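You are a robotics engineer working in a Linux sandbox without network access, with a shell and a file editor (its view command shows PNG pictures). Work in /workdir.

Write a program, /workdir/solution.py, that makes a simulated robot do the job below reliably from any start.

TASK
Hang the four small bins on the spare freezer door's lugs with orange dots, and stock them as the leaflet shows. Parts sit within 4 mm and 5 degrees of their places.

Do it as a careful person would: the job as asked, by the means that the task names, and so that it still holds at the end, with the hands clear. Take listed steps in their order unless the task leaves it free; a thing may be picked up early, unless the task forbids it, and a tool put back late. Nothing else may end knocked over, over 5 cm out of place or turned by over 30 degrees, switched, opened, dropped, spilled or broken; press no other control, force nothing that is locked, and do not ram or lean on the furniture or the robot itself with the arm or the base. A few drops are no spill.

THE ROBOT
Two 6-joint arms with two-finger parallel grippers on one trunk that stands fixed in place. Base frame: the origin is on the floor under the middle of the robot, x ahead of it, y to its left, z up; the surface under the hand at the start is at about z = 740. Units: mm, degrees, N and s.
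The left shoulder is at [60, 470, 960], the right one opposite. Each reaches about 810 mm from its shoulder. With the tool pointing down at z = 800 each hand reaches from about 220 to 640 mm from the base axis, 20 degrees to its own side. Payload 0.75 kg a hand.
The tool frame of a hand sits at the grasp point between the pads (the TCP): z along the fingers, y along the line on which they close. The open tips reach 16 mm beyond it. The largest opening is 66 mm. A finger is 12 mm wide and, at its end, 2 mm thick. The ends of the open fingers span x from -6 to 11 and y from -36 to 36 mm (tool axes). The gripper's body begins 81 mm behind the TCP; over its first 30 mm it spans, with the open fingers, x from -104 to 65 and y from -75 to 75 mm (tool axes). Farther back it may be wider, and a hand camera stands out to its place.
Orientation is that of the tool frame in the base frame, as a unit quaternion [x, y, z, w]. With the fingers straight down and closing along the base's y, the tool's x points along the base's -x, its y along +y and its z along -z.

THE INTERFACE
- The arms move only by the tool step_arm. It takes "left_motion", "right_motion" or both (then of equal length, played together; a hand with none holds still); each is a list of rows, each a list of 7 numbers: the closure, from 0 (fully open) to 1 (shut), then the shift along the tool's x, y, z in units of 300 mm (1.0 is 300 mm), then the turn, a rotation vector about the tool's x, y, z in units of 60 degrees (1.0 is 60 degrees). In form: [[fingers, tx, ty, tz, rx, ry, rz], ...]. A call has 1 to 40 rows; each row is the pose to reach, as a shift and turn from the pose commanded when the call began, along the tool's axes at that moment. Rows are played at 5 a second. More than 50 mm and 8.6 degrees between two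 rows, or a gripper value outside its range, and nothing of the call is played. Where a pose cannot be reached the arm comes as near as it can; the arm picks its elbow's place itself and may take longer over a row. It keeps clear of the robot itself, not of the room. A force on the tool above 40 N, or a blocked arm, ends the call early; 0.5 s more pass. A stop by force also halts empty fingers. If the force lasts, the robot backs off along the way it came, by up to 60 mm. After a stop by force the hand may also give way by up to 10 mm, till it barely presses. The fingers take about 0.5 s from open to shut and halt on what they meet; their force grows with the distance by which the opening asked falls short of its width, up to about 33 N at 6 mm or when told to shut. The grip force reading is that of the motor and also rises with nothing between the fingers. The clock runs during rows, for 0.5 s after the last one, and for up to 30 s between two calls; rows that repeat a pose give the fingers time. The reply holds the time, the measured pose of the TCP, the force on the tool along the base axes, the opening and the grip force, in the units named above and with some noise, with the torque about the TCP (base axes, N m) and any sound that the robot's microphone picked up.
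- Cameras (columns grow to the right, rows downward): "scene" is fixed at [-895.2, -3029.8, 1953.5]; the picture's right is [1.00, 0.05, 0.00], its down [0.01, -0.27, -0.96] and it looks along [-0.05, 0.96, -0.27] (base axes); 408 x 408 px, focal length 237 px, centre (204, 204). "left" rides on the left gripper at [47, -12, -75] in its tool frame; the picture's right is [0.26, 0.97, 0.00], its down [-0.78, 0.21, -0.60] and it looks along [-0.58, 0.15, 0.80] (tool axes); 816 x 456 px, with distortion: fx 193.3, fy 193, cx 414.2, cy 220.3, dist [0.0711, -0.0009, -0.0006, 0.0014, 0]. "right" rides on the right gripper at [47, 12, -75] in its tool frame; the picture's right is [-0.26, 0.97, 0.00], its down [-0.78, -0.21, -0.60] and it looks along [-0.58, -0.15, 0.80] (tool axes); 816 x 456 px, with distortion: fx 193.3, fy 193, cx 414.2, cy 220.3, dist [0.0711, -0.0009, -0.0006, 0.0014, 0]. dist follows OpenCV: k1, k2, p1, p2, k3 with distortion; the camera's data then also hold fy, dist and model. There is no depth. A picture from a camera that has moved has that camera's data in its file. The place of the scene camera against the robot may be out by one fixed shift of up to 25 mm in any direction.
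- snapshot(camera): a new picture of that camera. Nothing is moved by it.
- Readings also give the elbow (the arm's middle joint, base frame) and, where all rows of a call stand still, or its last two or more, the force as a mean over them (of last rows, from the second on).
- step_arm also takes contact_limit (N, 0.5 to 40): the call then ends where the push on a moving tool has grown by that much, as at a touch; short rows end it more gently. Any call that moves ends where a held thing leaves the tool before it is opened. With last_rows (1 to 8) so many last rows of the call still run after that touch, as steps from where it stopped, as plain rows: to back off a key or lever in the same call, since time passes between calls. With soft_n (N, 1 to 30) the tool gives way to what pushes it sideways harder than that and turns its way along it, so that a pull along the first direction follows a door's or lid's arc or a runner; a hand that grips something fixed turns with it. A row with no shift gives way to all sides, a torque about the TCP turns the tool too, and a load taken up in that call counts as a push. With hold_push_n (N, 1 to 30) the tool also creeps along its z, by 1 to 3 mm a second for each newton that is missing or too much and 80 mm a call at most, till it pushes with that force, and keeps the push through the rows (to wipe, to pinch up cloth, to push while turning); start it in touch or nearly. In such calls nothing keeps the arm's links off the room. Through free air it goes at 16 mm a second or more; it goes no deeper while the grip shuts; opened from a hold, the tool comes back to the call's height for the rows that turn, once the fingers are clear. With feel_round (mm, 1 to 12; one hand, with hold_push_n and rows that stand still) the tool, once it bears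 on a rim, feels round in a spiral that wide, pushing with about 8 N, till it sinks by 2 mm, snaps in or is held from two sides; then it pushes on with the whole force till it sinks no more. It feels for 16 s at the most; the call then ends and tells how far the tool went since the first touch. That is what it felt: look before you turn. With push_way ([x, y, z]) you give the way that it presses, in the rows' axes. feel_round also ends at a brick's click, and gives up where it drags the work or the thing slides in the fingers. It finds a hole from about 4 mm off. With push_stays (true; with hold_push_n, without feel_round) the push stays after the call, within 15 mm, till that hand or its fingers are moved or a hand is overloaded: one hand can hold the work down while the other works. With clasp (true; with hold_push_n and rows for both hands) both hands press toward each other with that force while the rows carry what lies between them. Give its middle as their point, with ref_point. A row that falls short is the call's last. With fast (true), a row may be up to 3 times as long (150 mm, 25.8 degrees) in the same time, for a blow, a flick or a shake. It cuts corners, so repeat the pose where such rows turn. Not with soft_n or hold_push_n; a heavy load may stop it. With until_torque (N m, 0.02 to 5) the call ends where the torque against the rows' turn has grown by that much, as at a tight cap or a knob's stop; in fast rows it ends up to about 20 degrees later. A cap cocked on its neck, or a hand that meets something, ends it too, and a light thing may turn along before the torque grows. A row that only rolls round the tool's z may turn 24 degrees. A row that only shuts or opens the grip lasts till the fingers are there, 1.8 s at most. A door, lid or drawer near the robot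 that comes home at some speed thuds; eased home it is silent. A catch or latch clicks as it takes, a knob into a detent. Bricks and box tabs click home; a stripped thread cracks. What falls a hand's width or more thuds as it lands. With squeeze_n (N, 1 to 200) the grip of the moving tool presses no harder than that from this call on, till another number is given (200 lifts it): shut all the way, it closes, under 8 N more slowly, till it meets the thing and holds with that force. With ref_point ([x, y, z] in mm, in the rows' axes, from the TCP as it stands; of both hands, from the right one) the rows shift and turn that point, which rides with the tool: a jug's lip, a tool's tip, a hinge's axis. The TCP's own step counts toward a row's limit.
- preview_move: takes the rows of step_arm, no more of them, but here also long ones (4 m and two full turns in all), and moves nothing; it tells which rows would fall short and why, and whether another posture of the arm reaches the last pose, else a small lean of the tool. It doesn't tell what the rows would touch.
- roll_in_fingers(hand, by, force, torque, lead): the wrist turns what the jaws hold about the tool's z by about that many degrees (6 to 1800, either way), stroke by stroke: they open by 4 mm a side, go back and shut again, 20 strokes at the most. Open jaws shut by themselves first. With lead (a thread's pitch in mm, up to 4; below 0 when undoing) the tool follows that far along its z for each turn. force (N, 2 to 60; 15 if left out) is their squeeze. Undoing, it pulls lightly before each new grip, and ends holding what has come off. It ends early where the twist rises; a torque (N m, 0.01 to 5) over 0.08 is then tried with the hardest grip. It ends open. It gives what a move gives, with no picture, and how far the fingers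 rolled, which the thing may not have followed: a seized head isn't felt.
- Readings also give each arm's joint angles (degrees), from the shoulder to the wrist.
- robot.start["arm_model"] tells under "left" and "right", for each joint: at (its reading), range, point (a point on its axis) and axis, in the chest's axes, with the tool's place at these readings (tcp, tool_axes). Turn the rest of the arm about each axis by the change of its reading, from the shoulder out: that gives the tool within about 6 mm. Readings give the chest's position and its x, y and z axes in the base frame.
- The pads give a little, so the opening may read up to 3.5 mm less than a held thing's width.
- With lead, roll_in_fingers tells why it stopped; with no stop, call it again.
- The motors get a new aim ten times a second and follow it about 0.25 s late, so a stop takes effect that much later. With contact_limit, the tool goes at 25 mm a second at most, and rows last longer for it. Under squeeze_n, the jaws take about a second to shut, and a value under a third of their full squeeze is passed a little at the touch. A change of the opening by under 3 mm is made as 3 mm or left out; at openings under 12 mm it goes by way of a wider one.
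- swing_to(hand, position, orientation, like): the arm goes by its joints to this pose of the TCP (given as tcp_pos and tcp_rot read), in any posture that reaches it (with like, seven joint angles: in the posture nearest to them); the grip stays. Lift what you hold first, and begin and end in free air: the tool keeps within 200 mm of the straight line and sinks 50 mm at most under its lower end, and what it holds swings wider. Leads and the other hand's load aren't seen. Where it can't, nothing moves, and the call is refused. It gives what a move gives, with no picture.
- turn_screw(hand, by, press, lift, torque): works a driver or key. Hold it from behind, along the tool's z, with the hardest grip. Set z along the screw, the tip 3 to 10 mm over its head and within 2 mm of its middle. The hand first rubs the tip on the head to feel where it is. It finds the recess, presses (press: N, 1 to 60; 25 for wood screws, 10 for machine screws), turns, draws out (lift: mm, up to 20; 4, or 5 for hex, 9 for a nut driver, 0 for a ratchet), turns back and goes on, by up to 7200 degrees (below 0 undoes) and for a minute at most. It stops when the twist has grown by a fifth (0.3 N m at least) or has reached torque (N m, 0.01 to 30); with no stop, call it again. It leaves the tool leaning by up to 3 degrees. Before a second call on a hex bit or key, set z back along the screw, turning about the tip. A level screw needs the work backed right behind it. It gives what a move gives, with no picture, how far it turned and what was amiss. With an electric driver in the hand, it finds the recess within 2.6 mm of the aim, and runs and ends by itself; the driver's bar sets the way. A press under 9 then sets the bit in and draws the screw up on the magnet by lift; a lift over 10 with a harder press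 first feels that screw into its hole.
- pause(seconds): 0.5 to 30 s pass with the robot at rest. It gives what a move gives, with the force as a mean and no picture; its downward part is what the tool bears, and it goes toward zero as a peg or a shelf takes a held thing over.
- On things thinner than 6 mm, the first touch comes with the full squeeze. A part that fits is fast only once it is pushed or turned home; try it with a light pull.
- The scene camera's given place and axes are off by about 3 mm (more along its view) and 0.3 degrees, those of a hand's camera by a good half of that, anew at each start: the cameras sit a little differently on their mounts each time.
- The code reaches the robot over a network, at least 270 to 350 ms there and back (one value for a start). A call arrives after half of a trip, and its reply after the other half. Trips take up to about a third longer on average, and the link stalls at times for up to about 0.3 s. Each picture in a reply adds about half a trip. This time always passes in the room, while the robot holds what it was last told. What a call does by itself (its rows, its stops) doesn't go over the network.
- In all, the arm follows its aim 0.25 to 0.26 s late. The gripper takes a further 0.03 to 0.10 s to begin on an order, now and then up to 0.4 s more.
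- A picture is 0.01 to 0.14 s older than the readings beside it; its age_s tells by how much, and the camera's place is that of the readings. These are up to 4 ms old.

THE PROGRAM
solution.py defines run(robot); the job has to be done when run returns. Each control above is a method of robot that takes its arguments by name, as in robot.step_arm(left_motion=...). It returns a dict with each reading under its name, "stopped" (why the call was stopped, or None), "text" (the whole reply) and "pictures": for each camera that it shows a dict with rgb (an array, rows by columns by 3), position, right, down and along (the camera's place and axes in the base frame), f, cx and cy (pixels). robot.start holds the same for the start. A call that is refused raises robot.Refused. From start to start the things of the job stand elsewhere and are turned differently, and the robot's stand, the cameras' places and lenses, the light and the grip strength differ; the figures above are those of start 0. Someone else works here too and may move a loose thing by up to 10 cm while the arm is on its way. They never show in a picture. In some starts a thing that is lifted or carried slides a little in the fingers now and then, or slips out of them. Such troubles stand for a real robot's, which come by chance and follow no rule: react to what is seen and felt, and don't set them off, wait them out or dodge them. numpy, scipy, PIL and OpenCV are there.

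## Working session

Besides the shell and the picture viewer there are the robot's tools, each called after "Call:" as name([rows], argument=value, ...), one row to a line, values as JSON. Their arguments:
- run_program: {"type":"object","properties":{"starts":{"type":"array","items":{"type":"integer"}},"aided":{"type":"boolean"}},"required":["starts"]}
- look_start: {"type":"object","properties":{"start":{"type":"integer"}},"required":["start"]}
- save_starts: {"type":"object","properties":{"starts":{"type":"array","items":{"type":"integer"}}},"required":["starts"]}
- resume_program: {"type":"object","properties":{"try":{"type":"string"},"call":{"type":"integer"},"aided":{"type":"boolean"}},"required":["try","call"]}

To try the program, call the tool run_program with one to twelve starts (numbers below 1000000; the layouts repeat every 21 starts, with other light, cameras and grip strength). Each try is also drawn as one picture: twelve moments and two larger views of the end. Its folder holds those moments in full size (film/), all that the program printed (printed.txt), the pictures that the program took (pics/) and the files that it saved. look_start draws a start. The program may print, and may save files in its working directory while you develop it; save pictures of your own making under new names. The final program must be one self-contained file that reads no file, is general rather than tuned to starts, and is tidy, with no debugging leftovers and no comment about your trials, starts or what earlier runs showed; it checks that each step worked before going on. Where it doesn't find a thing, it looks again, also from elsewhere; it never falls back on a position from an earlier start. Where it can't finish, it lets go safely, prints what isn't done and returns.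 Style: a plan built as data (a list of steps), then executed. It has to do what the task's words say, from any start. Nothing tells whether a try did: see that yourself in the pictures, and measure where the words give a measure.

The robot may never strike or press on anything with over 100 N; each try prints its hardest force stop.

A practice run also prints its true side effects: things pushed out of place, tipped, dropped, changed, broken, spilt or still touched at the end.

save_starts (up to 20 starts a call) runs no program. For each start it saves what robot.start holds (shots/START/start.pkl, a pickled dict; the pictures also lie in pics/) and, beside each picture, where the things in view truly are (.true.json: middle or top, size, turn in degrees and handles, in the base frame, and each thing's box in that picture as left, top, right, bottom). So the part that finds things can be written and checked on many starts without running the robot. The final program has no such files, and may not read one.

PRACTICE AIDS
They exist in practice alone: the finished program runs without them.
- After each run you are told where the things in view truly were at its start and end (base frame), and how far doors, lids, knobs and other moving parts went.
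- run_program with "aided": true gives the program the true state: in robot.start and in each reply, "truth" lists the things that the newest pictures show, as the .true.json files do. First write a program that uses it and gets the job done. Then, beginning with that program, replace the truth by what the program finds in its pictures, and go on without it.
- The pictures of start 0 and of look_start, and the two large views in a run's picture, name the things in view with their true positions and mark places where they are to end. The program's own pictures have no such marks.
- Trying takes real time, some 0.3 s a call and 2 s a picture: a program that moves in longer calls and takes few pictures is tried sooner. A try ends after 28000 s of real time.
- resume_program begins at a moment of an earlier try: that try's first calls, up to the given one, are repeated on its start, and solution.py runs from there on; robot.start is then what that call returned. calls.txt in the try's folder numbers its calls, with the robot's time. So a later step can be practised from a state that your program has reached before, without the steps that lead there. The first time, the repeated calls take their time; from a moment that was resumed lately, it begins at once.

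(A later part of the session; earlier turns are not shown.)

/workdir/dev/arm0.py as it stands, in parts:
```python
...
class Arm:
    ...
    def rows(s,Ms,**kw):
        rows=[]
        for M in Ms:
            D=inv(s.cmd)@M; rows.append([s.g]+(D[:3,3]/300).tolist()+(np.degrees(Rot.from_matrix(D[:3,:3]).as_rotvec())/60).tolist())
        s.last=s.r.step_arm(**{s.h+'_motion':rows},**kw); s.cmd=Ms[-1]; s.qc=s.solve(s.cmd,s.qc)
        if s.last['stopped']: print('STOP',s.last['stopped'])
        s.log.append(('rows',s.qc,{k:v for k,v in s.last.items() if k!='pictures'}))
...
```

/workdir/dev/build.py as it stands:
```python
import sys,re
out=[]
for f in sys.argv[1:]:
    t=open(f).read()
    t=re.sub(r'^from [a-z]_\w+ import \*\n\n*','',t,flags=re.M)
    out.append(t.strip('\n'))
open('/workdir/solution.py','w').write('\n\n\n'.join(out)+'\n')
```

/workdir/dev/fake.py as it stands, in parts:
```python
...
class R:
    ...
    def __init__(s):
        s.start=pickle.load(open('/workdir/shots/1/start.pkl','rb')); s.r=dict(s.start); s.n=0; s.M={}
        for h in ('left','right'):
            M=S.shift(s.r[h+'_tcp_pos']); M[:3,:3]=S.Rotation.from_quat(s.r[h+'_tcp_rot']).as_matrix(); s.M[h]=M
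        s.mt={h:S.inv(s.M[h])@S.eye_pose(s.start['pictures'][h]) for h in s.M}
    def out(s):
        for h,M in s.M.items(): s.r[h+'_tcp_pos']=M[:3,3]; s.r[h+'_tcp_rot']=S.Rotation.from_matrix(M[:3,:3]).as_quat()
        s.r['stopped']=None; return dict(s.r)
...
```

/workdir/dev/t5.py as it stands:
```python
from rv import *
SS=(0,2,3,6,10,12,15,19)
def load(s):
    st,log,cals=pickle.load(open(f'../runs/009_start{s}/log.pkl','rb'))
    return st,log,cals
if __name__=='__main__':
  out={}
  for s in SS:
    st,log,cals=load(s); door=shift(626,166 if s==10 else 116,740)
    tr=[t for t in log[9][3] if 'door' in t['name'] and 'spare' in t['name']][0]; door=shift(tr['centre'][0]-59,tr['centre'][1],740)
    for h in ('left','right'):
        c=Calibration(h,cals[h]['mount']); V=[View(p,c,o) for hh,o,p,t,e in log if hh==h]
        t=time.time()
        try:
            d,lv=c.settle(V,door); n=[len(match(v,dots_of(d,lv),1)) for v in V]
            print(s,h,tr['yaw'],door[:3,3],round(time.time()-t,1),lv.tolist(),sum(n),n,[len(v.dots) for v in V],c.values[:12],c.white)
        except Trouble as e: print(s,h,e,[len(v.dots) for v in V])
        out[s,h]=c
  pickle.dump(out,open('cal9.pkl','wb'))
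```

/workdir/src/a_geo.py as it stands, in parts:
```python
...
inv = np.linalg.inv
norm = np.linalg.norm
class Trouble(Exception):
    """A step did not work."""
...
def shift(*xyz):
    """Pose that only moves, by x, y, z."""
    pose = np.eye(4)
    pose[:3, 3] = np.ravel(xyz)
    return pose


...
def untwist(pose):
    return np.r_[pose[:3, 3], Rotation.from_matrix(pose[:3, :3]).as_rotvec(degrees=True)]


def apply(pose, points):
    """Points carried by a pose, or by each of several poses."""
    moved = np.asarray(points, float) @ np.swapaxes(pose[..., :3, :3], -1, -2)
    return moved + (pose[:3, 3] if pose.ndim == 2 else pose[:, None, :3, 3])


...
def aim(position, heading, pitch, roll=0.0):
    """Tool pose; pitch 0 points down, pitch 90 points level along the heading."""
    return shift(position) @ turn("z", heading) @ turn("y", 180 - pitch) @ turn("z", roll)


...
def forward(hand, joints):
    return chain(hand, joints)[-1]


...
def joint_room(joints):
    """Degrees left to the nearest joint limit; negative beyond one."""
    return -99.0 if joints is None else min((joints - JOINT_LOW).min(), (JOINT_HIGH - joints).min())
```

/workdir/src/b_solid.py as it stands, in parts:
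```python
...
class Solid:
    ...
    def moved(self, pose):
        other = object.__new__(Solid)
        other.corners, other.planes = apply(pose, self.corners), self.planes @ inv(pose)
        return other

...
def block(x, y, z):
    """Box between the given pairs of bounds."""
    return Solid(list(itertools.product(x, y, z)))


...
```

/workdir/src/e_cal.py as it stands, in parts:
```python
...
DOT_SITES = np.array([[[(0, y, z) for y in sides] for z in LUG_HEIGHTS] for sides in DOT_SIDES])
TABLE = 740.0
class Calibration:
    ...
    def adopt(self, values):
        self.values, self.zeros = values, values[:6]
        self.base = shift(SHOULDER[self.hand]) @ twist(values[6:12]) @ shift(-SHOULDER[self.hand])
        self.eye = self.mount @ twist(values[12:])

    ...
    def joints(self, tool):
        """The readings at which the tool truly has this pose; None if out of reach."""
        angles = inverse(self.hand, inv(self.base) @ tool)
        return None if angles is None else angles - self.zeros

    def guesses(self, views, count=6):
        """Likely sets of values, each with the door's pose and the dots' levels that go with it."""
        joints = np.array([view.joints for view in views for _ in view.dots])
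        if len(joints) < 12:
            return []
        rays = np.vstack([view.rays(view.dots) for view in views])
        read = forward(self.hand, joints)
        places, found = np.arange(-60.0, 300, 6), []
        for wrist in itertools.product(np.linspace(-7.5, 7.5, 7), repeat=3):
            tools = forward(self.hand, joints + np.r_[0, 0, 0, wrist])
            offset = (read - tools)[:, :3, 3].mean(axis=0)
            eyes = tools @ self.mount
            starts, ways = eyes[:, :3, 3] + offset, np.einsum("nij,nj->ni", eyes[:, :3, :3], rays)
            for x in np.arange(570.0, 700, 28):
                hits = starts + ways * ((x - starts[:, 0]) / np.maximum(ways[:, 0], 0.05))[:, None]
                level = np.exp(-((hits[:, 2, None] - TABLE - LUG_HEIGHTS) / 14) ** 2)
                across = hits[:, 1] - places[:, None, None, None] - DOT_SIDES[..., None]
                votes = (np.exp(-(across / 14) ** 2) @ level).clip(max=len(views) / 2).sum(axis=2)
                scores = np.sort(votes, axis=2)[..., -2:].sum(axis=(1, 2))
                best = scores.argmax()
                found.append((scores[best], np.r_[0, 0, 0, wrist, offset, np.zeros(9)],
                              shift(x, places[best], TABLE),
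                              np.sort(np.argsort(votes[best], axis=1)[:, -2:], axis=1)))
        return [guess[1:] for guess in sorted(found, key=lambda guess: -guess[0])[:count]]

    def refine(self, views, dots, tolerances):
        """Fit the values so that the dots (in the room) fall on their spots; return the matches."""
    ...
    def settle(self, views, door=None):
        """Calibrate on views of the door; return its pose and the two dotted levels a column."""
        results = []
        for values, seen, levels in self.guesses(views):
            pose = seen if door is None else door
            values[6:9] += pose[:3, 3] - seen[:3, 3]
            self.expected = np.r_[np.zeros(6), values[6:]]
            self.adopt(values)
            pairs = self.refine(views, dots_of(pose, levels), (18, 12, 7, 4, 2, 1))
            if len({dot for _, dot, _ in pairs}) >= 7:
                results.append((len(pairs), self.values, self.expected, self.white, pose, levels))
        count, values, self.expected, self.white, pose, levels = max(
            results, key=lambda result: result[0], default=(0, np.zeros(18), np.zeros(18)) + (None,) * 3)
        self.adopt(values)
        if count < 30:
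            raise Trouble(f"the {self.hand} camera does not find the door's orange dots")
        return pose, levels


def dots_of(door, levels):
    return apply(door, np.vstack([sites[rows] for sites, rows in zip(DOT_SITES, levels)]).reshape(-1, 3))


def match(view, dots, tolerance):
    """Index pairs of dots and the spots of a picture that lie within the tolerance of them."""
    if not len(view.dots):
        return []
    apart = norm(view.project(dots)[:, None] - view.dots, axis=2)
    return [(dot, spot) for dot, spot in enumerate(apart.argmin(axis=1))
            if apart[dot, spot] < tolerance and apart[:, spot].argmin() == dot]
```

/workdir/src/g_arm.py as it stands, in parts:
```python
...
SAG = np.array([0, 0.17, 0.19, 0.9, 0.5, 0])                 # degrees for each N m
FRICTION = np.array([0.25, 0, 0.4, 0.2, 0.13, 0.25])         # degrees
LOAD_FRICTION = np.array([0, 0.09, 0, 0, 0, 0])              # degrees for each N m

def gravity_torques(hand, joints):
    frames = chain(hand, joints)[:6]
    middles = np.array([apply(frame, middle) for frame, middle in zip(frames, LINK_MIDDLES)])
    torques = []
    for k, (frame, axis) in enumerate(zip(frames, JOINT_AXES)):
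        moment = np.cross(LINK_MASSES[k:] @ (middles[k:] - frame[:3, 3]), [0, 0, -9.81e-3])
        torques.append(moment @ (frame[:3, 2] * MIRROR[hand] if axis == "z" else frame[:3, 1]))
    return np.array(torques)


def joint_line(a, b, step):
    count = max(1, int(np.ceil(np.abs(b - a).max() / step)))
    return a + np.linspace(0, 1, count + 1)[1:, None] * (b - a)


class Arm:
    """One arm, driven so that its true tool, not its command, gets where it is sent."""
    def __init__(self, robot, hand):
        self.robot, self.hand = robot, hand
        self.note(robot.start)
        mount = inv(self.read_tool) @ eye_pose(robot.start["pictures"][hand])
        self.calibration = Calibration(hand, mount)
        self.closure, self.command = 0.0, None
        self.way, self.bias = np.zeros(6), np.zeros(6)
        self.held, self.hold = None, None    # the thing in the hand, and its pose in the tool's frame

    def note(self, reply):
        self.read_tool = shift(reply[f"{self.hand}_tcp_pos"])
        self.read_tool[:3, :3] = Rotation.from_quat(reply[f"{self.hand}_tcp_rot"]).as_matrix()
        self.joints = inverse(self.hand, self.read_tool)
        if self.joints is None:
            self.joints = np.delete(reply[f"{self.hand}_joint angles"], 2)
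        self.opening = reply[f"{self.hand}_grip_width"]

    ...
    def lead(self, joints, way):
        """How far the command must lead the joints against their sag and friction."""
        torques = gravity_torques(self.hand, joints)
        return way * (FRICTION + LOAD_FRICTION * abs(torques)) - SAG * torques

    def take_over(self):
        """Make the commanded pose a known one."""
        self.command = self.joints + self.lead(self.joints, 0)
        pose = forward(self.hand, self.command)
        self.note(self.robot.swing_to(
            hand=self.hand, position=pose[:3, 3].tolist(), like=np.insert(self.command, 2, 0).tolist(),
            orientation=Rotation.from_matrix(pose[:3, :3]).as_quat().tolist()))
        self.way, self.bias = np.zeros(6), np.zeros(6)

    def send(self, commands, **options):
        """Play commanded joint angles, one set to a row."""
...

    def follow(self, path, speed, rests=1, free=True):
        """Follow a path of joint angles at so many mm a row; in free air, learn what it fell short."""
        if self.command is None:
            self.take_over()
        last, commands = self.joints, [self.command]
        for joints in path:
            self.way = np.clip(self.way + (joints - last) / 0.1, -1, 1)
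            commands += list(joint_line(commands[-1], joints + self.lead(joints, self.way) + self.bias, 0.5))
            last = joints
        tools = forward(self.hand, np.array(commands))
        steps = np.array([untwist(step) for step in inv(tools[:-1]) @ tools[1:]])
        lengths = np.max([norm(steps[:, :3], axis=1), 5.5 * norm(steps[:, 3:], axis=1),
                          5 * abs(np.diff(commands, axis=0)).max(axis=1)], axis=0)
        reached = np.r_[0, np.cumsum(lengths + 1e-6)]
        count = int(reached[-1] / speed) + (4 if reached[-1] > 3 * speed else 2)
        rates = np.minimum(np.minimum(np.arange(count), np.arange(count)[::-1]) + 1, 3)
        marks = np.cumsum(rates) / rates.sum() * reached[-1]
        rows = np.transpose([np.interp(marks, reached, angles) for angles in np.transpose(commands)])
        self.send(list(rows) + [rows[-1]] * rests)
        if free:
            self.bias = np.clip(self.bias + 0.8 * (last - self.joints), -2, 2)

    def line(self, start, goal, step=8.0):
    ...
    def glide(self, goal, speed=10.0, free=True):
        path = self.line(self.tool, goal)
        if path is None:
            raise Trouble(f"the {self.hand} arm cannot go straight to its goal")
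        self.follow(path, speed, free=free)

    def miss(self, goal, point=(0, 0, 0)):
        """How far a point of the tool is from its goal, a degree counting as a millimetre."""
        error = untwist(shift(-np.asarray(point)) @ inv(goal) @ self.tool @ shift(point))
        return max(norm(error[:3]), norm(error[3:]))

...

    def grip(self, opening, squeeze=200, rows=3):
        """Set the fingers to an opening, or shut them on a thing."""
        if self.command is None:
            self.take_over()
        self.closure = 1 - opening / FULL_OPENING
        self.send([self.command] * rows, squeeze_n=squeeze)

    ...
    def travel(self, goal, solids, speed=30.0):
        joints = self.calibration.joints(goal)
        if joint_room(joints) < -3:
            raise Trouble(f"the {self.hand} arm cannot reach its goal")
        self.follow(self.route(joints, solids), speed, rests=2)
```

```bash
cd /workdir; python3 - <<'E'
import re
p='src/e_cal.py'; t=open(p).read()
old=t[t.index("        results = []\n        for values, seen, levels in self.guesses"):t.index("def dots_of")]
new='''        results = []
        for values, seen, levels in self.guesses(views):
            pose = seen if door is None else door
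            values[6:9] += pose[:3, 3] - seen[:3, 3]
            self.expected = np.r_[np.zeros(6), values[6:]]
            self.adopt(values)
            for tolerances in (18, 12, 7, 4), (7, 4, 2, 1):
                pairs = self.refine(views, dots_of(pose, levels), tolerances)
                sites = apply(pose, DOT_SITES.reshape(-1, 3))
                hits = [site for view in views for site, _ in match(view, sites, tolerances[-1])]
                levels = best_levels(np.bincount(hits, minlength=len(sites)).reshape(2, -1, 2))
            if len({dot for _, dot, _ in pairs}) >= 7:
                results.append((len(pairs), self.values, self.expected, self.white, pose, levels))
        if not results or max(result[0] for result in results) < 30:
            self.adopt(np.zeros(18))
            raise Trouble(f"the {self.hand} camera does not find the door's orange dots")
        _, values, self.expected, self.white, pose, levels = max(results, key=lambda result: result[0])
        self.adopt(values)
        return pose, levels


def best_levels(votes):
    """The two levels of each column whose dots, on both sides, have the most votes."""
    return np.sort(np.argsort(np.sqrt(votes).sum(axis=2), axis=1)[:, -2:], axis=1)


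'''
t=t.replace(old,new)
t=t.replace('''                votes = (np.exp(-(across / 14) ** 2) @ level).clip(max=len(views) / 2).sum(axis=2)
                scores = np.sort(votes, axis=2)[..., -2:].sum(axis=(1, 2))
''','''                votes = (np.exp(-(across / 14) ** 2) @ level).clip(max=len(views) / 2).swapaxes(2, 3)
                scores = np.sort(votes.sum(axis=3), axis=2)[..., -2:].sum(axis=(1, 2))
''')
t=t.replace('''                              shift(x, places[best], TABLE),
                              np.sort(np.argsort(votes[best], axis=1)[:, -2:], axis=1)))''','''                              shift(x, places[best], TABLE), best_levels(votes[best])))''')
open(p,'w').write(t)
p='src/g_arm.py'; t=open(p).read()
old=t[t.index("    def miss(self"):t.index("    def grip(self")]
new='''    def settle(self, goal, point=(0, 0, 0), tolerance=0.8, tries=6):
        """Bring a point of the tool to its goal; the wrist, which sticks least, does the last bit."""
        def miss(joints):
            tool = self.calibration.tool(joints)
            return MISS_WEIGHTS * np.r_[apply(tool, point) - apply(goal, point), untwist(inv(goal) @ tool)[3:]]

        for _ in range(tries):
            now = miss(self.joints)
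            if norm(now) < tolerance:
                break
            rates = np.transpose([miss(self.joints + step) - now for step in np.eye(6)[3:]])
            step = np.linalg.lstsq(rates, -now, rcond=0.01)[0]
            if norm(now + rates @ step) < 0.9 * tolerance:
                self.follow([self.joints + np.r_[0, 0, 0, step]], 10)
            else:
                self.glide(goal)
        return norm(miss(self.joints))

'''
t=t.replace(old,new)
t=t.replace('''

def gravity_torques''','''MISS_WEIGHTS = np.array([1, 1, 0.3, 0.5, 0.5, 0.5])          # for each mm along x, y, z and each degree


def gravity_torques''',1)
open(p,'w').write(t)
E
cd dev; python3 t5.py | cut -c1-110
cat > base.py <<'E'
import pickle,time
np.set_printoptions(suppress=True,precision=1,linewidth=170)
def known(robot):
    arms={h:Arm(robot,h) for h in ('left','right')}
    for s in (0,2,3,6,10,12,15,19):
        st,cv=pickle.load(open('/workdir/dev/calv.pkl','rb'))[s]
        if np.allclose(st,robot.start['left_tcp_pos'],atol=1.0):
            for h,a in arms.items(): a.calibration.adopt(cv[h][0]); a.calibration.white=cv[h][1]
            return arms,shift(626,166 if s==10 else 116,740),s
    raise SystemExit('unknown start')
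E
python3 - <<'E'
from t5 import *
c=pickle.load(open('cal9.pkl','rb')); out={}
for s in SS:
    st,log,cals=load(s); out[s]=(st['left_tcp_pos'],{h:(c[s,h].values,c[s,h].white) for h in ('left','right')}); print(s,st['left_tcp_pos'])
pickle.dump(out,open('calv.pkl','wb'))
E
cat > ex5.py <<'E'
def run(robot):
    arms,door,s=known(robot); a=arms['left']; rng=np.random.default_rng(s); out=[]
    obst=[block((590,800),(-200,450),(700,1240)),block((300,900),(-900,1000),(700,875))]
    a.grip(0)
    for k in range(7):
        M=aim((rng.uniform(500,560),rng.uniform(-60,280),960),rng.uniform(-35,-5),rng.uniform(35,50),rng.choice([0,90]))
        if joint_room(a.calibration.joints(M))<0: continue
        pt=inv(M)[:3,:3]@[0,0,-70]
        def err(G): return apply(a.tool,pt)-apply(G,pt)
        a.travel(shift(0,0,60)@M,[]); row=[]
        for G in (shift(0,0,60)@M,M):
            if G is M: a.glide(M)
            e0=err(G); n=0
            for n in range(7):
                if a.settle(G,pt,tries=0)<0.8: break
                a.settle(G,pt,tries=1)
            row+= [e0,n,err(G)]
        a.glide(shift(0,0,-4)@a.tool); print(*row,err(M))
E
cd ../src; python3 ../dev/build.py a_geo.py b_solid.py c_shape.py d_view.py e_cal.py g_arm.py ../dev/base.py ../dev/ex5.py; cd /tmp; sed -i 's#shots/1/#shots/0/#' /workdir/dev/fake.py; python3 /workdir/dev/fake.py
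```

```text
0 left -90.0 [626. 116. 740.] 1.6 [[0, 4], [1, 5]] 48 [5, 6, 6, 5, 4, 4, 4, 5, 6, 3] [7, 10, 9, 6, 5, 8, 15, 1
0 right -90.0 [626. 116. 740.] 1.5 [[0, 4], [1, 5]] 42 [6, 5, 6, 4, 3, 5, 3, 2, 5, 3] [13, 18, 14, 29, 6, 9, 8
2 left -90.0 [626. 116. 740.] 1.3 [[0, 4], [1, 5]] 47 [4, 6, 6, 6, 5, 4, 3, 3, 7, 3] [5, 13, 10, 15, 9, 11, 16
2 right -90.0 [626. 116. 740.] 1.2 [[0, 4], [1, 5]] 38 [4, 2, 6, 4, 3, 4, 4, 3, 5, 3] [7, 4, 9, 7, 3, 5, 6, 7,
3 left -90.0 [626. 116. 740.] 1.5 [[0, 4], [1, 5]] 44 [4, 6, 6, 6, 4, 3, 4, 3, 5, 3] [5, 12, 11, 10, 8, 10, 17
3 right -90.0 [626. 116. 740.] 1.4 [[0, 4], [1, 5]] 44 [6, 5, 6, 4, 4, 5, 5, 3, 4, 2] [12, 10, 9, 10, 5, 7, 8,
6 left -90.0 [626. 116. 740.] 1.4 [[0, 4], [1, 5]] 46 [4, 6, 6, 6, 5, 3, 4, 3, 5, 4] [4, 11, 11, 16, 9, 7, 13,
6 right -90.0 [626. 116. 740.] 1.4 [[0, 4], [1, 5]] 48 [6, 5, 6, 5, 4, 5, 5, 3, 5, 4] [6, 8, 6, 11, 5, 6, 7, 7
10 left -90.0 [626. 166. 740.] 1.3 [[0, 4], [1, 5]] 39 [5, 2, 4, 3, 5, 4, 2, 5, 5, 4] [11, 12, 10, 12, 8, 9, 1
10 right -90.0 [626. 166. 740.] 1.4 [[0, 4], [1, 5]] 47 [6, 5, 7, 3, 3, 6, 6, 3, 7, 1] [16, 12, 15, 10, 3, 9, 
12 left -90.0 [626. 116. 740.] 1.6 [[0, 4], [1, 5]] 44 [4, 6, 6, 5, 3, 3, 4, 4, 6, 3] [4, 12, 13, 11, 8, 13, 2
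12 right -90.0 [626. 116. 740.] 1.5 [[0, 4], [1, 5]] 42 [5, 4, 6, 5, 4, 4, 4, 3, 5, 2] [13, 15, 13, 30, 4, 5, 
15 left -90.0 [626. 116. 740.] 1.2 [[0, 4], [1, 5]] 44 [4, 6, 6, 5, 3, 3, 4, 4, 6, 3] [6, 9, 8, 21, 4, 7, 11, 
15 right -90.0 [626. 116. 740.] 1.2 [[0, 4], [1, 5]] 44 [6, 5, 6, 4, 4, 4, 5, 2, 4, 4] [11, 9, 11, 7, 6, 5, 11
19 left -90.0 [626. 116. 740.] 1.2 [[0, 4], [1, 5]] 46 [4, 6, 6, 4, 5, 4, 5, 4, 5, 3] [6, 8, 7, 8, 9, 8, 13, 7
19 right -90.0 [626. 116. 740.] 1.2 [[0, 4], [1, 5]] 42 [4, 3, 7, 4, 3, 5, 4, 3, 5, 4] [8, 8, 9, 8, 9, 7, 6, 1
0 [277.3, 221.3, 1186.1]
2 [274.8, 225.2, 1186.6]
3 [285.3, 210.4, 1186.4]
6 [283.3, 213.2, 1186.8]
10 [280.8, 216.9, 1185.9]
12 [301.5, 187.0, 1185.7]
15 [280.7, 217.0, 1186.3]
19 [313.8, 278.0, 1186.3]
[ 6.  -0.2 16.4] 6 [-3.6 -1.6 -4.4] [3.6 3.5 3.4] 2 [-0.4 -0.4 -0.4] [-1.5  0.4 -7.6]
[ 2.9  5.1 11.5] 6 [-1.2 -6.4 -6.6] [-0.1  6.6 -6.6] 6 [ 0.5 -6.7 15.6] [-2.9 -4.4 -4. ]
[1.5 3.3 7.4] 6 [ 0.9 -4.4 -4.3] [-2.   5.1 -6.5] 6 [ 2.3 -5.3 13.9] [-2.3 -4.4 -4. ]Traceback (most recent call last):
  File "/workdir/dev/fake.py", line 26, in <module>
    r=R(); t=time.time(); S.run(r); print('rows',r.n,time.time()-t)
                          ~~~~~^^^
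  File "/workdir/solution.py", line 818, in run
    a.travel(shift(0,0,60)@M,[]); row=[]
    ~~~~~~~~^^^^^^^^^^^^^^^^^^^^
  File "/workdir/solution.py", line 793, in travel
    raise Trouble(f"the {self.hand} arm cannot reach its goal")
solution.Trouble: the left arm cannot reach its goal
```

```bash
cd /workdir/dev; sed -i 's/if joint_room(a.calibration.joints(M))<0: continue/if min(joint_room(a.calibration.joints(shift(0,0,z)@M)) for z in (0,60))<0: continue/' ex5.py; cat > /workdir/dev/mk.sh <<'E'
#!/bin/bash
cd /workdir/src; python3 ../dev/build.py $(ls [a-y]_*.py) $(for f in "$@"; do echo ../dev/$f; done); python3 -c "import ast;ast.parse(open('/workdir/solution.py').read())"
E
chmod +x mk.sh; ./mk.sh base.py ex5.py
```

```text
(no output)
```

Call:
run_program(starts=[0,2,3,6], aided=true)

```text
start 0: the program ran to its end; ended at 132 s after 70 calls; force stops 0; side effects: none; picture: runs/012_start0/film.png
truly, at the start (base frame, mm): small door bin middle [397.0, 451.0, 774.0], turned -90.0 degrees; small door bin middle [397.0, 239.0, 774.0], turned -90.0 degrees; small door bin middle [503.0, 451.0, 774.0], turned -90.0 degrees; small door bin middle [503.0, 239.0, 774.0], turned -90.0 degrees; peach nectar can middle [399.0, 35.0, 793.0], turned -110.0 degrees; peach nectar can middle [399.0, -49.0, 793.0], turned -85.0 degrees; peach nectar can middle [410.0, -142.0, 793.0], turned 116.0 degrees; lemon ice carton middle [399.0, -233.0, 790.0], turned -87.0 degrees; lemon ice carton middle [475.0, -233.0, 790.0], turned 76.0 degrees; freeze pop box middle [499.0, -35.0, 793.0], turned -88.0 degrees; blue t-shirt middle [490.0, -495.0, 779.0], its own corners (two of the hem, then the upper outer ends) [[409.0, -490.0, 746.0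], [485.0, -472.0, 745.0], [506.0, -593.0, 745.0], [429.0, -422.0, 747.0]], the middle of its top edge [582.0, -548.0, 746.0], 17% lying open; white tub middle [481.0, -505.0, 777.0], turned -90.0 degrees
truly, at the end (base frame, mm): small door bin middle [397.0, 451.0, 774.0], turned -90.0 degrees; small door bin middle [397.0, 239.0, 774.0], turned -90.0 degrees; small door bin middle [503.0, 451.0, 774.0], turned -90.0 degrees; small door bin middle [503.0, 239.0, 774.0], turned -90.0 degrees; peach nectar can middle [399.0, 35.0, 793.0], turned -110.0 degrees; peach nectar can middle [399.0, -49.0, 793.0], turned -85.0 degrees; peach nectar can middle [410.0, -142.0, 793.0], turned 116.0 degrees; lemon ice carton middle [399.0, -233.0, 790.0], turned -87.0 degrees; lemon ice carton middle [475.0, -233.0, 790.0], turned 76.0 degrees; freeze pop box middle [499.0, -35.0, 793.0], turned -88.0 degrees; spare freezer door middle [685.0, 116.0, 981.0], turned -90.0 degrees; bin tray middle [451.0, 345.0, 747.0], turned -90.0 degrees; stock tray middle [451.0, -105.0, 747.0], turned -90.0 degrees; blue t-shirt middle [490.0, -495.0, 779.0], its own corners (two of the hem, then the upper outer ends) [[409.0, -490.0, 746.0], [485.0, -472.0, 745.0], [506.0, -593.0, 745.0], [429.0, -422.0, 747.0]], the middle of its top edge [582.0, -548.0, 746.0], 17% lying open; white tub middle [481.0, -505.0, 777.0], turned -90.0 degrees
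[ 0.  -0.8  1.7] 2 [ 0.2 -0.2  1.1] [ 0.  -0.2  4.1] 1 [-0.1  0.3 -1. ] [-0.2  1.  -7.4]
[-0.8 -0.9 -1.7] 6 [0.3 1.4 2.8] [-1.3 -0.4  0.7] 2 [ 0.   0.4 -1.4] [ 0.8 -0.1 -3.5]
[ 0.7 -1.6 -1.2] 4 [-0.1 -0.3 -0.2] [0.5 1.1 2.9] 6 [ 0.9 -1.   1. ] [ 1.7 -1.5  0.5]
[-2.3  0.1 -2.9] 6 [ 2.2  0.6 -0.7] [ 0.1 -2.   1.1] 6 [-1.7  0.5 -3.3] [-0.4 -0.4 -5. ]
[-0.9 -1.2  0.2] 2 [-0.3 -0.2  0.7] [ 1.7 -1.2  1.6] 6 [-0.6 -0.5 -2.4] [ 0.1 -0.8 -4.7]
[ 0.1 -2.   0.1] 2 [ 0.5 -0.2  1.9] [-0.8 -1.2  0.3] 2 [-0.3  0.6 -0.8] [ 0.9 -0.8 -2.1]

start 2: the program ran to its end; ended at 109 s after 58 calls; force stops 0; side effects: none; picture: runs/012_start2/film.png
truly, at the start (base frame, mm): small door bin middle [397.0, 451.0, 774.0], turned -90.0 degrees; small door bin middle [397.0, 239.0, 774.0], turned -90.0 degrees; small door bin middle [503.0, 451.0, 774.0], turned -90.0 degrees; small door bin middle [503.0, 239.0, 774.0], turned -90.0 degrees; peach nectar can middle [399.0, 35.0, 793.0], turned -110.0 degrees; peach nectar can middle [399.0, -49.0, 793.0], turned -85.0 degrees; peach nectar can middle [624.0, -194.0, 789.0], turned -89.0 degrees; lemon ice carton middle [399.0, -233.0, 790.0], turned -87.0 degrees; lemon ice carton middle [488.0, -234.0, 790.0], turned 29.0 degrees; freeze pop box middle [499.0, -35.0, 793.0], turned -88.0 degrees; blue t-shirt middle [490.0, -495.0, 779.0], its own corners (two of the hem, then the upper outer ends) [[409.0, -490.0, 746.0], [485.0, -472.0, 745.0], [506.0, -593.0, 745.0], [429.0, -422.0, 747.0]], the middle of its top edge [582.0, -548.0, 746.0], 17% lying open; white tub middle [481.0, -505.0, 777.0], turned -90.0 degrees
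truly, at the end (base frame, mm): small door bin middle [397.0, 451.0, 774.0], turned -90.0 degrees; small door bin middle [397.0, 239.0, 774.0], turned -90.0 degrees; small door bin middle [503.0, 451.0, 774.0], turned -90.0 degrees; small door bin middle [503.0, 239.0, 774.0], turned -90.0 degrees; peach nectar can middle [399.0, 35.0, 793.0], turned -110.0 degrees; peach nectar can middle [399.0, -49.0, 793.0], turned -85.0 degrees; peach nectar can middle [624.0, -194.0, 789.0], turned -89.0 degrees; lemon ice carton middle [399.0, -233.0, 790.0], turned -87.0 degrees; lemon ice carton middle [488.0, -234.0, 790.0], turned 29.0 degrees; freeze pop box middle [499.0, -35.0, 793.0], turned -88.0 degrees; spare freezer door middle [685.0, 116.0, 981.0], turned -90.0 degrees; stock tray middle [451.0, -105.0, 747.0], turned -90.0 degrees; bin tray middle [451.0, 345.0, 747.0], turned -90.0 degrees; blue t-shirt middle [490.0, -495.0, 779.0], its own corners (two of the hem, then the upper outer ends) [[409.0, -490.0, 746.0], [485.0, -472.0, 745.0], [506.0, -593.0, 745.0], [429.0, -422.0, 747.0]], the middle of its top edge [582.0, -548.0, 746.0], 17% lying open; white tub middle [481.0, -505.0, 777.0], turned -90.0 degrees
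[1.4 0.5 3.7] 3 [-0.1  0.3 -0.3] [-0.8 -1.6  0.2] 6 [1.4 0.7 2.2] [ 2.2  0.5 -0.6]
[-0.9 -1.3  2.8] 1 [ 0.5  0.3 -1.4] [1.3 1.  5.9] 6 [-0.8  0.1  0.7] [-1.  -0.5 -6.1]
[-1.3 -1.4 -2.2] 6 [ 0.1  0.3 -1.7] [ 0.8 -1.   3.6] 1 [ 0.3 -0.2 -1.7] [-0.  -0.2 -4.8]
[ 0.3  0.4 -2.2] 1 [ 0.1 -0.5 -1.6] [ 0.4 -0.2  1.5] 0 [ 0.4 -0.2  1.5] [ 0.3 -0.5 -2.2]
[-0.2 -2.7 -0.8] 6 [ 0.9  1.  -0.7] [-1.   1.8 -0.1] 1 [-0.   0.4 -1.6] [ 0.4  0.6 -3.3]
[ 0.2  0.9 -3.7] 2 [ 0.4 -0.6 -0.2] [0.4 1.7 2.9] 2 [ 0.1 -0.4  1.9] [ 0.4  0.9 -3.4]

start 3: the program ran to its end; ended at 135 s after 74 calls; force stops 0; side effects: none; picture: runs/012_start3/film.png
truly, at the start (base frame, mm): small door bin middle [397.0, 451.0, 774.0], turned -90.0 degrees; small door bin middle [397.0, 239.0, 774.0], turned -90.0 degrees; small door bin middle [503.0, 451.0, 774.0], turned -90.0 degrees; small door bin middle [503.0, 239.0, 774.0], turned -90.0 degrees; peach nectar can middle [416.0, 29.0, 793.0], turned 111.0 degrees; peach nectar can middle [391.0, -63.0, 793.0], turned -84.0 degrees; peach nectar can middle [376.0, -161.0, 793.0], turned -92.0 degrees; lemon ice carton middle [395.0, -247.0, 790.0], turned -86.0 degrees; lemon ice carton middle [488.0, -201.0, 790.0], turned 5.0 degrees; freeze pop box middle [491.0, -46.0, 793.0], turned -87.0 degrees; blue t-shirt middle [490.0, -495.0, 779.0], its own corners (two of the hem, then the upper outer ends) [[409.0, -490.0, 746.0], [485.0, -472.0, 745.0], [506.0, -593.0, 745.0], [429.0, -422.0, 747.0]], the middle of its top edge [582.0, -548.0, 746.0], 17% lying open; white tub middle [481.0, -505.0, 777.0], turned -90.0 degrees
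truly, at the end (base frame, mm): small door bin middle [397.0, 451.0, 774.0], turned -90.0 degrees; small door bin middle [397.0, 239.0, 774.0], turned -90.0 degrees; small door bin middle [503.0, 451.0, 774.0], turned -90.0 degrees; small door bin middle [503.0, 239.0, 774.0], turned -90.0 degrees; peach nectar can middle [416.0, 29.0, 793.0], turned 111.0 degrees; peach nectar can middle [391.0, -63.0, 793.0], turned -84.0 degrees; peach nectar can middle [376.0, -161.0, 793.0], turned -92.0 degrees; lemon ice carton middle [395.0, -247.0, 790.0], turned -86.0 degrees; lemon ice carton middle [488.0, -201.0, 790.0], turned 5.0 degrees; freeze pop box middle [491.0, -46.0, 793.0], turned -87.0 degrees; spare freezer door middle [685.0, 116.0, 981.0], turned -90.0 degrees; bin tray middle [451.0, 345.0, 747.0], turned -90.0 degrees; blue t-shirt middle [490.0, -495.0, 779.0], its own corners (two of the hem, then the upper outer ends) [[409.0, -490.0, 746.0], [485.0, -472.0, 745.0], [506.0, -593.0, 745.0], [429.0, -422.0, 747.0]], the middle of its top edge [582.0, -548.0, 746.0], 17% lying open; stock tray middle [445.0, -118.0, 747.0], turned -89.0 degrees; white tub middle [481.0, -505.0, 777.0], turned -90.0 degrees
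[-0.6  1.   2.1] 2 [ 0.2 -0.6  0.7] [-0.   0.  -0.1] 0 [-0.   0.  -0.1] [-0.5  0.4 -5.1]
[ 0.8  1.  -2.3] 6 [ 0.1 -0.8  0.1] [ 2.  -1.2  2. ] 5 [ 0.1  0.2 -1.9] [ 0.5 -0.6 -2.3]
[1.2 1.7 0.6] 3 [-0.5 -0.5 -0.6] [-0.2  0.8  1.7] 6 [ 0.2 -0.3  1.5] [-1.3 -0.1 -1.6]
[ 0.   2.7 -0.7] 1 [-0.3  0.1  0.1] [-0.1 -1.1 -0.5] 1 [ 0.6  0.1 -0.9] [-0.2  0.  -3.2]
[0.4 3.3 1. ] 6 [ 1.  -1.7 -0.3] [-1.8  1.4 -0.7] 6 [-1.4  0.4 -2.9] [-0.   0.1 -3.5]
[ 3.2  0.9 -0.3] 6 [1.3 1.4 0.6] [-0.3 -2.5  1. ] 6 [ 0.9  0.8 -0.5] [ 2.4  0.1 -1.6]

start 6: the program ran to its end; ended at 104 s after 54 calls; force stops 0; side effects: none; picture: runs/012_start6/film.png
truly, at the start (base frame, mm): small door bin middle [397.0, 451.0, 774.0], turned -90.0 degrees; small door bin middle [397.0, 239.0, 774.0], turned -90.0 degrees; small door bin middle [503.0, 451.0, 774.0], turned -90.0 degrees; small door bin middle [503.0, 239.0, 774.0], turned -90.0 degrees; peach nectar can middle [395.0, 23.0, 793.0], turned -109.0 degrees; peach nectar can middle [396.0, -61.0, 793.0], turned -84.0 degrees; lemon ice carton middle [398.0, -245.0, 790.0], turned -86.0 degrees; lemon ice carton middle [501.0, -229.0, 790.0], turned -177.0 degrees; freeze pop box middle [496.0, -45.0, 793.0], turned -87.0 degrees; blue t-shirt middle [490.0, -495.0, 779.0], its own corners (two of the hem, then the upper outer ends) [[409.0, -490.0, 746.0], [485.0, -472.0, 745.0], [506.0, -593.0, 745.0], [429.0, -422.0, 747.0]], the middle of its top edge [582.0, -548.0, 746.0], 17% lying open; white tub middle [481.0, -505.0, 777.0], turned -90.0 degrees
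truly, at the end (base frame, mm): small door bin middle [397.0, 451.0, 774.0], turned -90.0 degrees; small door bin middle [397.0, 239.0, 774.0], turned -90.0 degrees; small door bin middle [503.0, 451.0, 774.0], turned -90.0 degrees; small door bin middle [503.0, 239.0, 774.0], turned -90.0 degrees; peach nectar can middle [395.0, 23.0, 793.0], turned -109.0 degrees; peach nectar can middle [396.0, -61.0, 793.0], turned -84.0 degrees; lemon ice carton middle [398.0, -245.0, 790.0], turned -86.0 degrees; lemon ice carton middle [501.0, -229.0, 790.0], turned -177.0 degrees; freeze pop box middle [496.0, -45.0, 793.0], turned -87.0 degrees; spare freezer door middle [685.0, 116.0, 981.0], turned -90.0 degrees; bin tray middle [451.0, 345.0, 747.0], turned -90.0 degrees; stock tray middle [449.0, -116.0, 747.0], turned -89.0 degrees; blue t-shirt middle [490.0, -495.0, 779.0], its own corners (two of the hem, then the upper outer ends) [[409.0, -490.0, 746.0], [485.0, -472.0, 745.0], [506.0, -593.0, 745.0], [429.0, -422.0, 747.0]], the middle of its top edge [582.0, -548.0, 746.0], 17% lying open; white tub middle [481.0, -505.0, 777.0], turned -90.0 degrees
[1.4 0.4 1.6] 6 [-0.1  0.3  0.8] [-1.  -0.1 -0.1] 4 [ 0.4 -0.1  1.5] [ 0.2 -1.2 -1.4]
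[-0.9  0.1 -1.6] 3 [-0.4  0.2 -1.1] [-0.2  0.4  1.9] 0 [-0.2  0.4  1.9] [ 0.5 -0.1 -0.5]
[ 0.7  0.4 -3.6] 1 [ 0.2 -0.2  0. ] [1.5 1.6 2.2] 3 [-0.6  0.1  0.3] [-0.4  0.1 -1.1]
[-0.4 -1.3 -1. ] 6 [0.9 0.9 0.2] [-0.9  1.4 -0.1] 1 [-0.2  0.6 -1. ] [-0.5  0.4 -3.2]
[-0.9 -1.2 -2.7] 6 [ 0.3 -0.3 -0.1] [0.4 1.4 1.5] 5 [-0.   0.3 -0. ] [-0.1  0.7 -2.1]
```

```bash
cd /workdir/dev; cat > ex6.py <<'E'
def run(robot):
    arms,door,s=known(robot); a=arms['left']
    a.grip(0)
    M=aim((540,100,960),-20,40); a.travel(shift(0,0,60)@M,[]); a.glide(M); print(a.joints)
    q0=a.command.copy(); P0=a.read_tool.copy(); C0=forward('left',q0)
    def step(q,n=3):
        a.send([q]*n); return np.r_[(inv(C0)@forward('left',q))[:2,3],untwist(inv(P0)@a.read_tool)[:3]]
    print('same'); print(np.array([step(q0) for k in range(6)]).T[2:])
    for j in (4,3):
        print('J',j+1); print(np.array([step(q0+0.15*k*np.eye(6)[j]) for k in [1,2,3,4,5,4,3,2,1,0,-1,-2,-3,-2,-1,0]]).T)
    print('J5 long'); print(np.array([step(q0+0.15*k*np.eye(6)[4],8) for k in [1,2,3,4,3,2,1,0]]).T)
    print('J1'); print(np.array([step(q0+0.1*k*np.eye(6)[0]) for k in [1,2,3,4,5,6,7,8,7,6,5,4,3,2,1,0,-1,-2]]).T)
E
./mk.sh base.py ex6.py
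```

```text
(no output)
```

Call:
run_program(starts=[0], aided=true)

```text
start 0: the program ran to its end; ended at 110 s after 68 calls; force stops 0; side effects: none; picture: runs/013_start0/film.png
truly, at the start (base frame, mm): small door bin middle [397.0, 451.0, 774.0], turned -90.0 degrees; small door bin middle [397.0, 239.0, 774.0], turned -90.0 degrees; small door bin middle [503.0, 451.0, 774.0], turned -90.0 degrees; small door bin middle [503.0, 239.0, 774.0], turned -90.0 degrees; peach nectar can middle [399.0, 35.0, 793.0], turned -110.0 degrees; peach nectar can middle [399.0, -49.0, 793.0], turned -85.0 degrees; peach nectar can middle [410.0, -142.0, 793.0], turned 116.0 degrees; lemon ice carton middle [399.0, -233.0, 790.0], turned -87.0 degrees; lemon ice carton middle [475.0, -233.0, 790.0], turned 76.0 degrees; freeze pop box middle [499.0, -35.0, 793.0], turned -88.0 degrees; blue t-shirt middle [490.0, -495.0, 779.0], its own corners (two of the hem, then the upper outer ends) [[409.0, -490.0, 746.0], [485.0, -472.0, 745.0], [506.0, -593.0, 745.0], [429.0, -422.0, 747.0]], the middle of its top edge [582.0, -548.0, 746.0], 17% lying open; white tub middle [481.0, -505.0, 777.0], turned -90.0 degrees
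truly, at the end (base frame, mm): small door bin middle [397.0, 451.0, 774.0], turned -90.0 degrees; small door bin middle [397.0, 239.0, 774.0], turned -90.0 degrees; small door bin middle [503.0, 451.0, 774.0], turned -90.0 degrees; small door bin middle [503.0, 239.0, 774.0], turned -90.0 degrees; peach nectar can middle [399.0, 35.0, 793.0], turned -110.0 degrees; peach nectar can middle [399.0, -49.0, 793.0], turned -85.0 degrees; peach nectar can middle [410.0, -142.0, 793.0], turned 116.0 degrees; lemon ice carton middle [399.0, -233.0, 790.0], turned -87.0 degrees; lemon ice carton middle [475.0, -233.0, 790.0], turned 76.0 degrees; freeze pop box middle [499.0, -35.0, 793.0], turned -88.0 degrees; spare freezer door middle [685.0, 116.0, 981.0], turned -90.0 degrees; stock tray middle [451.0, -105.0, 747.0], turned -90.0 degrees; bin tray middle [451.0, 345.0, 747.0], turned -90.0 degrees; blue t-shirt middle [490.0, -495.0, 779.0], its own corners (two of the hem, then the upper outer ends) [[409.0, -490.0, 746.0], [485.0, -472.0, 745.0], [506.0, -593.0, 745.0], [429.0, -422.0, 747.0]], the middle of its top edge [582.0, -548.0, 746.0], 17% lying open; white tub middle [481.0, -505.0, 777.0], turned -90.0 degrees
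[ 40.   29.5  75.  -17.5  40.8  32.1]
same
[[0.4 0.7 0.9 1.1 1.4 1.7]
 [0.3 0.4 0.6 0.8 1.  1.2]
 [0.3 0.9 1.1 1.3 1.5 1.8]]
J 5
[[ 0.4  0.9  1.3  1.8  2.2  1.8  1.3  0.9  0.4 -0.  -0.4 -0.9 -1.3 -0.9 -0.4 -0. ]
 [ 0.3  0.6  0.8  1.1  1.4  1.1  0.8  0.6  0.3  0.  -0.3 -0.6 -0.8 -0.6 -0.3  0. ]
 [ 1.4  2.   4.   4.1  4.3  4.7  4.8  5.   5.2  3.2  3.6  4.6  2.9  2.9  4.8  5.5]
 [ 2.6  2.8  4.3  4.3  4.4  4.2  4.3  4.1  4.4  3.2  3.3  3.4  2.2  2.3  3.4  3. ]
 [ 1.8  2.6  2.9  3.1  3.3  3.4  3.5  3.7  3.8  3.9  4.   4.1  4.1  4.2  5.   5.1]]
J 4
[[ 0.2  0.4  0.6  0.7  0.9  0.7  0.6  0.4  0.2 -0.  -0.2 -0.4 -0.6 -0.4 -0.2 -0. ]
 [-0.3 -0.6 -0.9 -1.1 -1.4 -1.1 -0.9 -0.6 -0.3  0.   0.3  0.6  0.9  0.6  0.3  0. ]
 [ 5.5  5.6  5.4  5.4  5.7  5.9  5.8  5.6  5.7  6.1  6.   5.7  5.7  5.9  6.1  6.1]
 [ 3.1  3.1  3.3  1.9  2.   2.1  2.1  3.4  3.4  3.7  3.7  4.2  4.2  4.   4.1  4.1]
 [ 5.1  5.2  5.3  5.2  5.4  5.5  5.7  5.5  5.6  5.8  5.8  5.8  5.8  5.8  5.9  5.9]]
J5 long
[[ 0.4  0.9  1.3  1.8  1.3  0.9  0.4 -0. ]
 [ 0.3  0.6  0.8  1.1  0.8  0.6  0.3  0. ]
 [ 6.1  6.8  8.   7.9  7.9  7.9  7.8  6.8]
 [ 4.1  4.5  4.7  4.7  4.7  4.5  4.6  4.1]
 [ 5.9  6.1  5.6  5.7  5.7  5.7  5.6  5.8]]
J1
[[ 0.3  0.6  0.9  1.2  1.4  1.7  2.   2.3  2.   1.7  1.4  1.2  0.9  0.6  0.3 -0.  -0.3 -0.6]
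 [-1.  -2.  -3.  -4.  -5.  -6.  -7.  -8.  -7.  -6.  -5.  -4.  -3.  -2.  -1.   0.   1.   2. ]
 [ 6.5  6.3  6.1  6.1  6.2  5.2  5.4  7.2  7.4  7.6  7.7  7.5  7.5  7.5  9.   8.5  8.   8. ]
 [ 4.1  4.   4.1  3.4  2.1 -0.1 -0.3 -0.5 -0.6 -0.7 -1.  -0.7 -0.6 -0.4  1.   1.7  3.2  3.6]
 [ 5.8  5.7  5.6  5.4  5.1  4.9  4.9  5.5  5.6  5.6  5.6  5.7  5.6  5.7  5.8  6.   6.1  6.2]]
```

```bash
cd /workdir; python3 - <<'E'
p='src/g_arm.py'; t=open(p).read()
t=t.replace('''        self.way, self.bias = np.zeros(6), np.zeros(6)
        self.held''','''        self.bias, self.drag = np.zeros(6), np.zeros(6)    # learnt changes to sag and friction
        self.held''')
t=t.replace('''        """How far the command must lead the joints against their sag and friction."""
        torques = gravity_torques(self.hand, joints)
        return way * (FRICTION + LOAD_FRICTION * abs(torques)) - SAG * torques
''','''        """The command that brings the joints here against sag and friction, moving the given way."""
        torques = gravity_torques(self.hand, joints)
        friction = FRICTION + LOAD_FRICTION * abs(torques) + self.drag
        return joints + way * friction - SAG * torques + self.bias
''')
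t=t.replace("self.command = self.joints + self.lead(self.joints, 0)","self.command = self.lead(self.joints, 0)")
t=t.replace('''.as_quat().tolist()))
        self.way, self.bias = np.zeros(6), np.zeros(6)
''','''.as_quat().tolist()))
''')
t=t.replace("def follow(self, path, speed, rests=1, free=True):","def follow(self, path, speed, free=True):")
t=t.replace('''        last, commands = self.joints, [self.command]
        for joints in path:
            self.way = np.clip(self.way + (joints - last) / 0.1, -1, 1)
            commands += list(joint_line(commands[-1], joints + self.lead(joints, self.way) + self.bias, 0.5))
''','''        last, way, commands = self.joints, np.zeros(6), [self.command]
        for joints in path:
            way = np.clip(way + (joints - last) / 0.1, -1, 1)
            commands += list(joint_line(commands[-1], self.lead(joints, way), 0.5))
''')
t=t.replace('''        self.send(list(rows) + [rows[-1]] * rests)
        if free:
            self.bias = np.clip(self.bias + 0.8 * (last - self.joints), -2, 2)
''','''        self.send(list(rows) + [rows[-1]] * 2 + [self.lead(last, 0)])
        if free:
            short = np.clip(last - self.joints, -0.6, 0.6)
            self.bias = np.clip(self.bias + 0.5 * short * abs(way), -2, 2)
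            self.drag = np.clip(self.drag + 0.15 * short * way, -0.5 * FRICTION - 0.1, 0.5)
''')
t=t.replace("speed, rests=2)","speed)")
old=t[t.index("    def settle(self"):t.index("    def grip(self")]
new='''    def settle(self, goal, point=(0, 0, 0), tolerance=1.0, tries=6):
        """Bring a point of the tool to its goal. Joints move in jumps, so as few as can be are moved."""
        def miss(joints):
            tool = self.calibration.tool(joints)
            return MISS_WEIGHTS * np.r_[apply(tool, point) - apply(goal, point), untwist(inv(goal) @ tool)[3:]]

        def correction(chosen):
            step = np.zeros(6)
            step[list(chosen)] = np.linalg.lstsq(rates[:, chosen], -now, rcond=0.01)[0]
            too_fine = np.maximum(JUMP - abs(step), 0)[list(chosen)] * norm(rates[:, chosen], axis=0)
            return np.sum((now + rates @ step) ** 2) + np.sum(0.2 + too_fine ** 2), list(step)

        for _ in range(tries):
            now = miss(self.joints)
            if norm(now) < tolerance:
                break
            rates = np.transpose([miss(self.joints + step) - now for step in np.eye(6)])
            _, step = min(correction(chosen) for count in range(1, 7)
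                          for chosen in itertools.combinations(range(6), count))
            self.follow([self.joints + step], 10)
        return norm(miss(self.joints))

'''
t=t.replace(old,new)
t=t.replace("MISS_WEIGHTS = np","JUMP = np.array([0.2, 0.2, 0.25, 0.4, 0.4, 0.4])             # degrees, the least that a joint moves\nMISS_WEIGHTS = np")
open(p,'w').write(t)
E
cd dev; cat > ex5.py <<'E'
def run(robot):
    arms,door,s=known(robot); a=arms['left']; rng=np.random.default_rng(s); out=[]
    a.grip(0)
    for k in range(7):
        M=aim((rng.uniform(500,560),rng.uniform(-60,280),960),rng.uniform(-35,-5),rng.uniform(35,50),rng.choice([0,90]))
        if min(joint_room(a.calibration.joints(shift(0,0,z)@M)) for z in (0,60))<0: continue
        pt=inv(M)[:3,:3]@[0,0,-70]
        def err(G): return apply(a.tool,pt)-apply(G,pt)
        a.travel(shift(0,0,60)@M,[]); row=[]
        for G in (shift(0,0,60)@M,M):
            if G is M: a.glide(M)
            e0=err(G); ms=[]
            for n in range(7):
                ms.append(a.settle(G,pt,tries=0))
                if ms[-1]<1: break
                a.settle(G,pt,tries=1)
            row+= [e0,np.array(ms)]
        e=err(M); a.note(robot.pause(seconds=4)); print(*row,'creep',err(M)-e)
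    print(np.round(a.bias*100),np.round(a.drag*100))
E
./mk.sh base.py ex5.py
```

```text
(no output)
```

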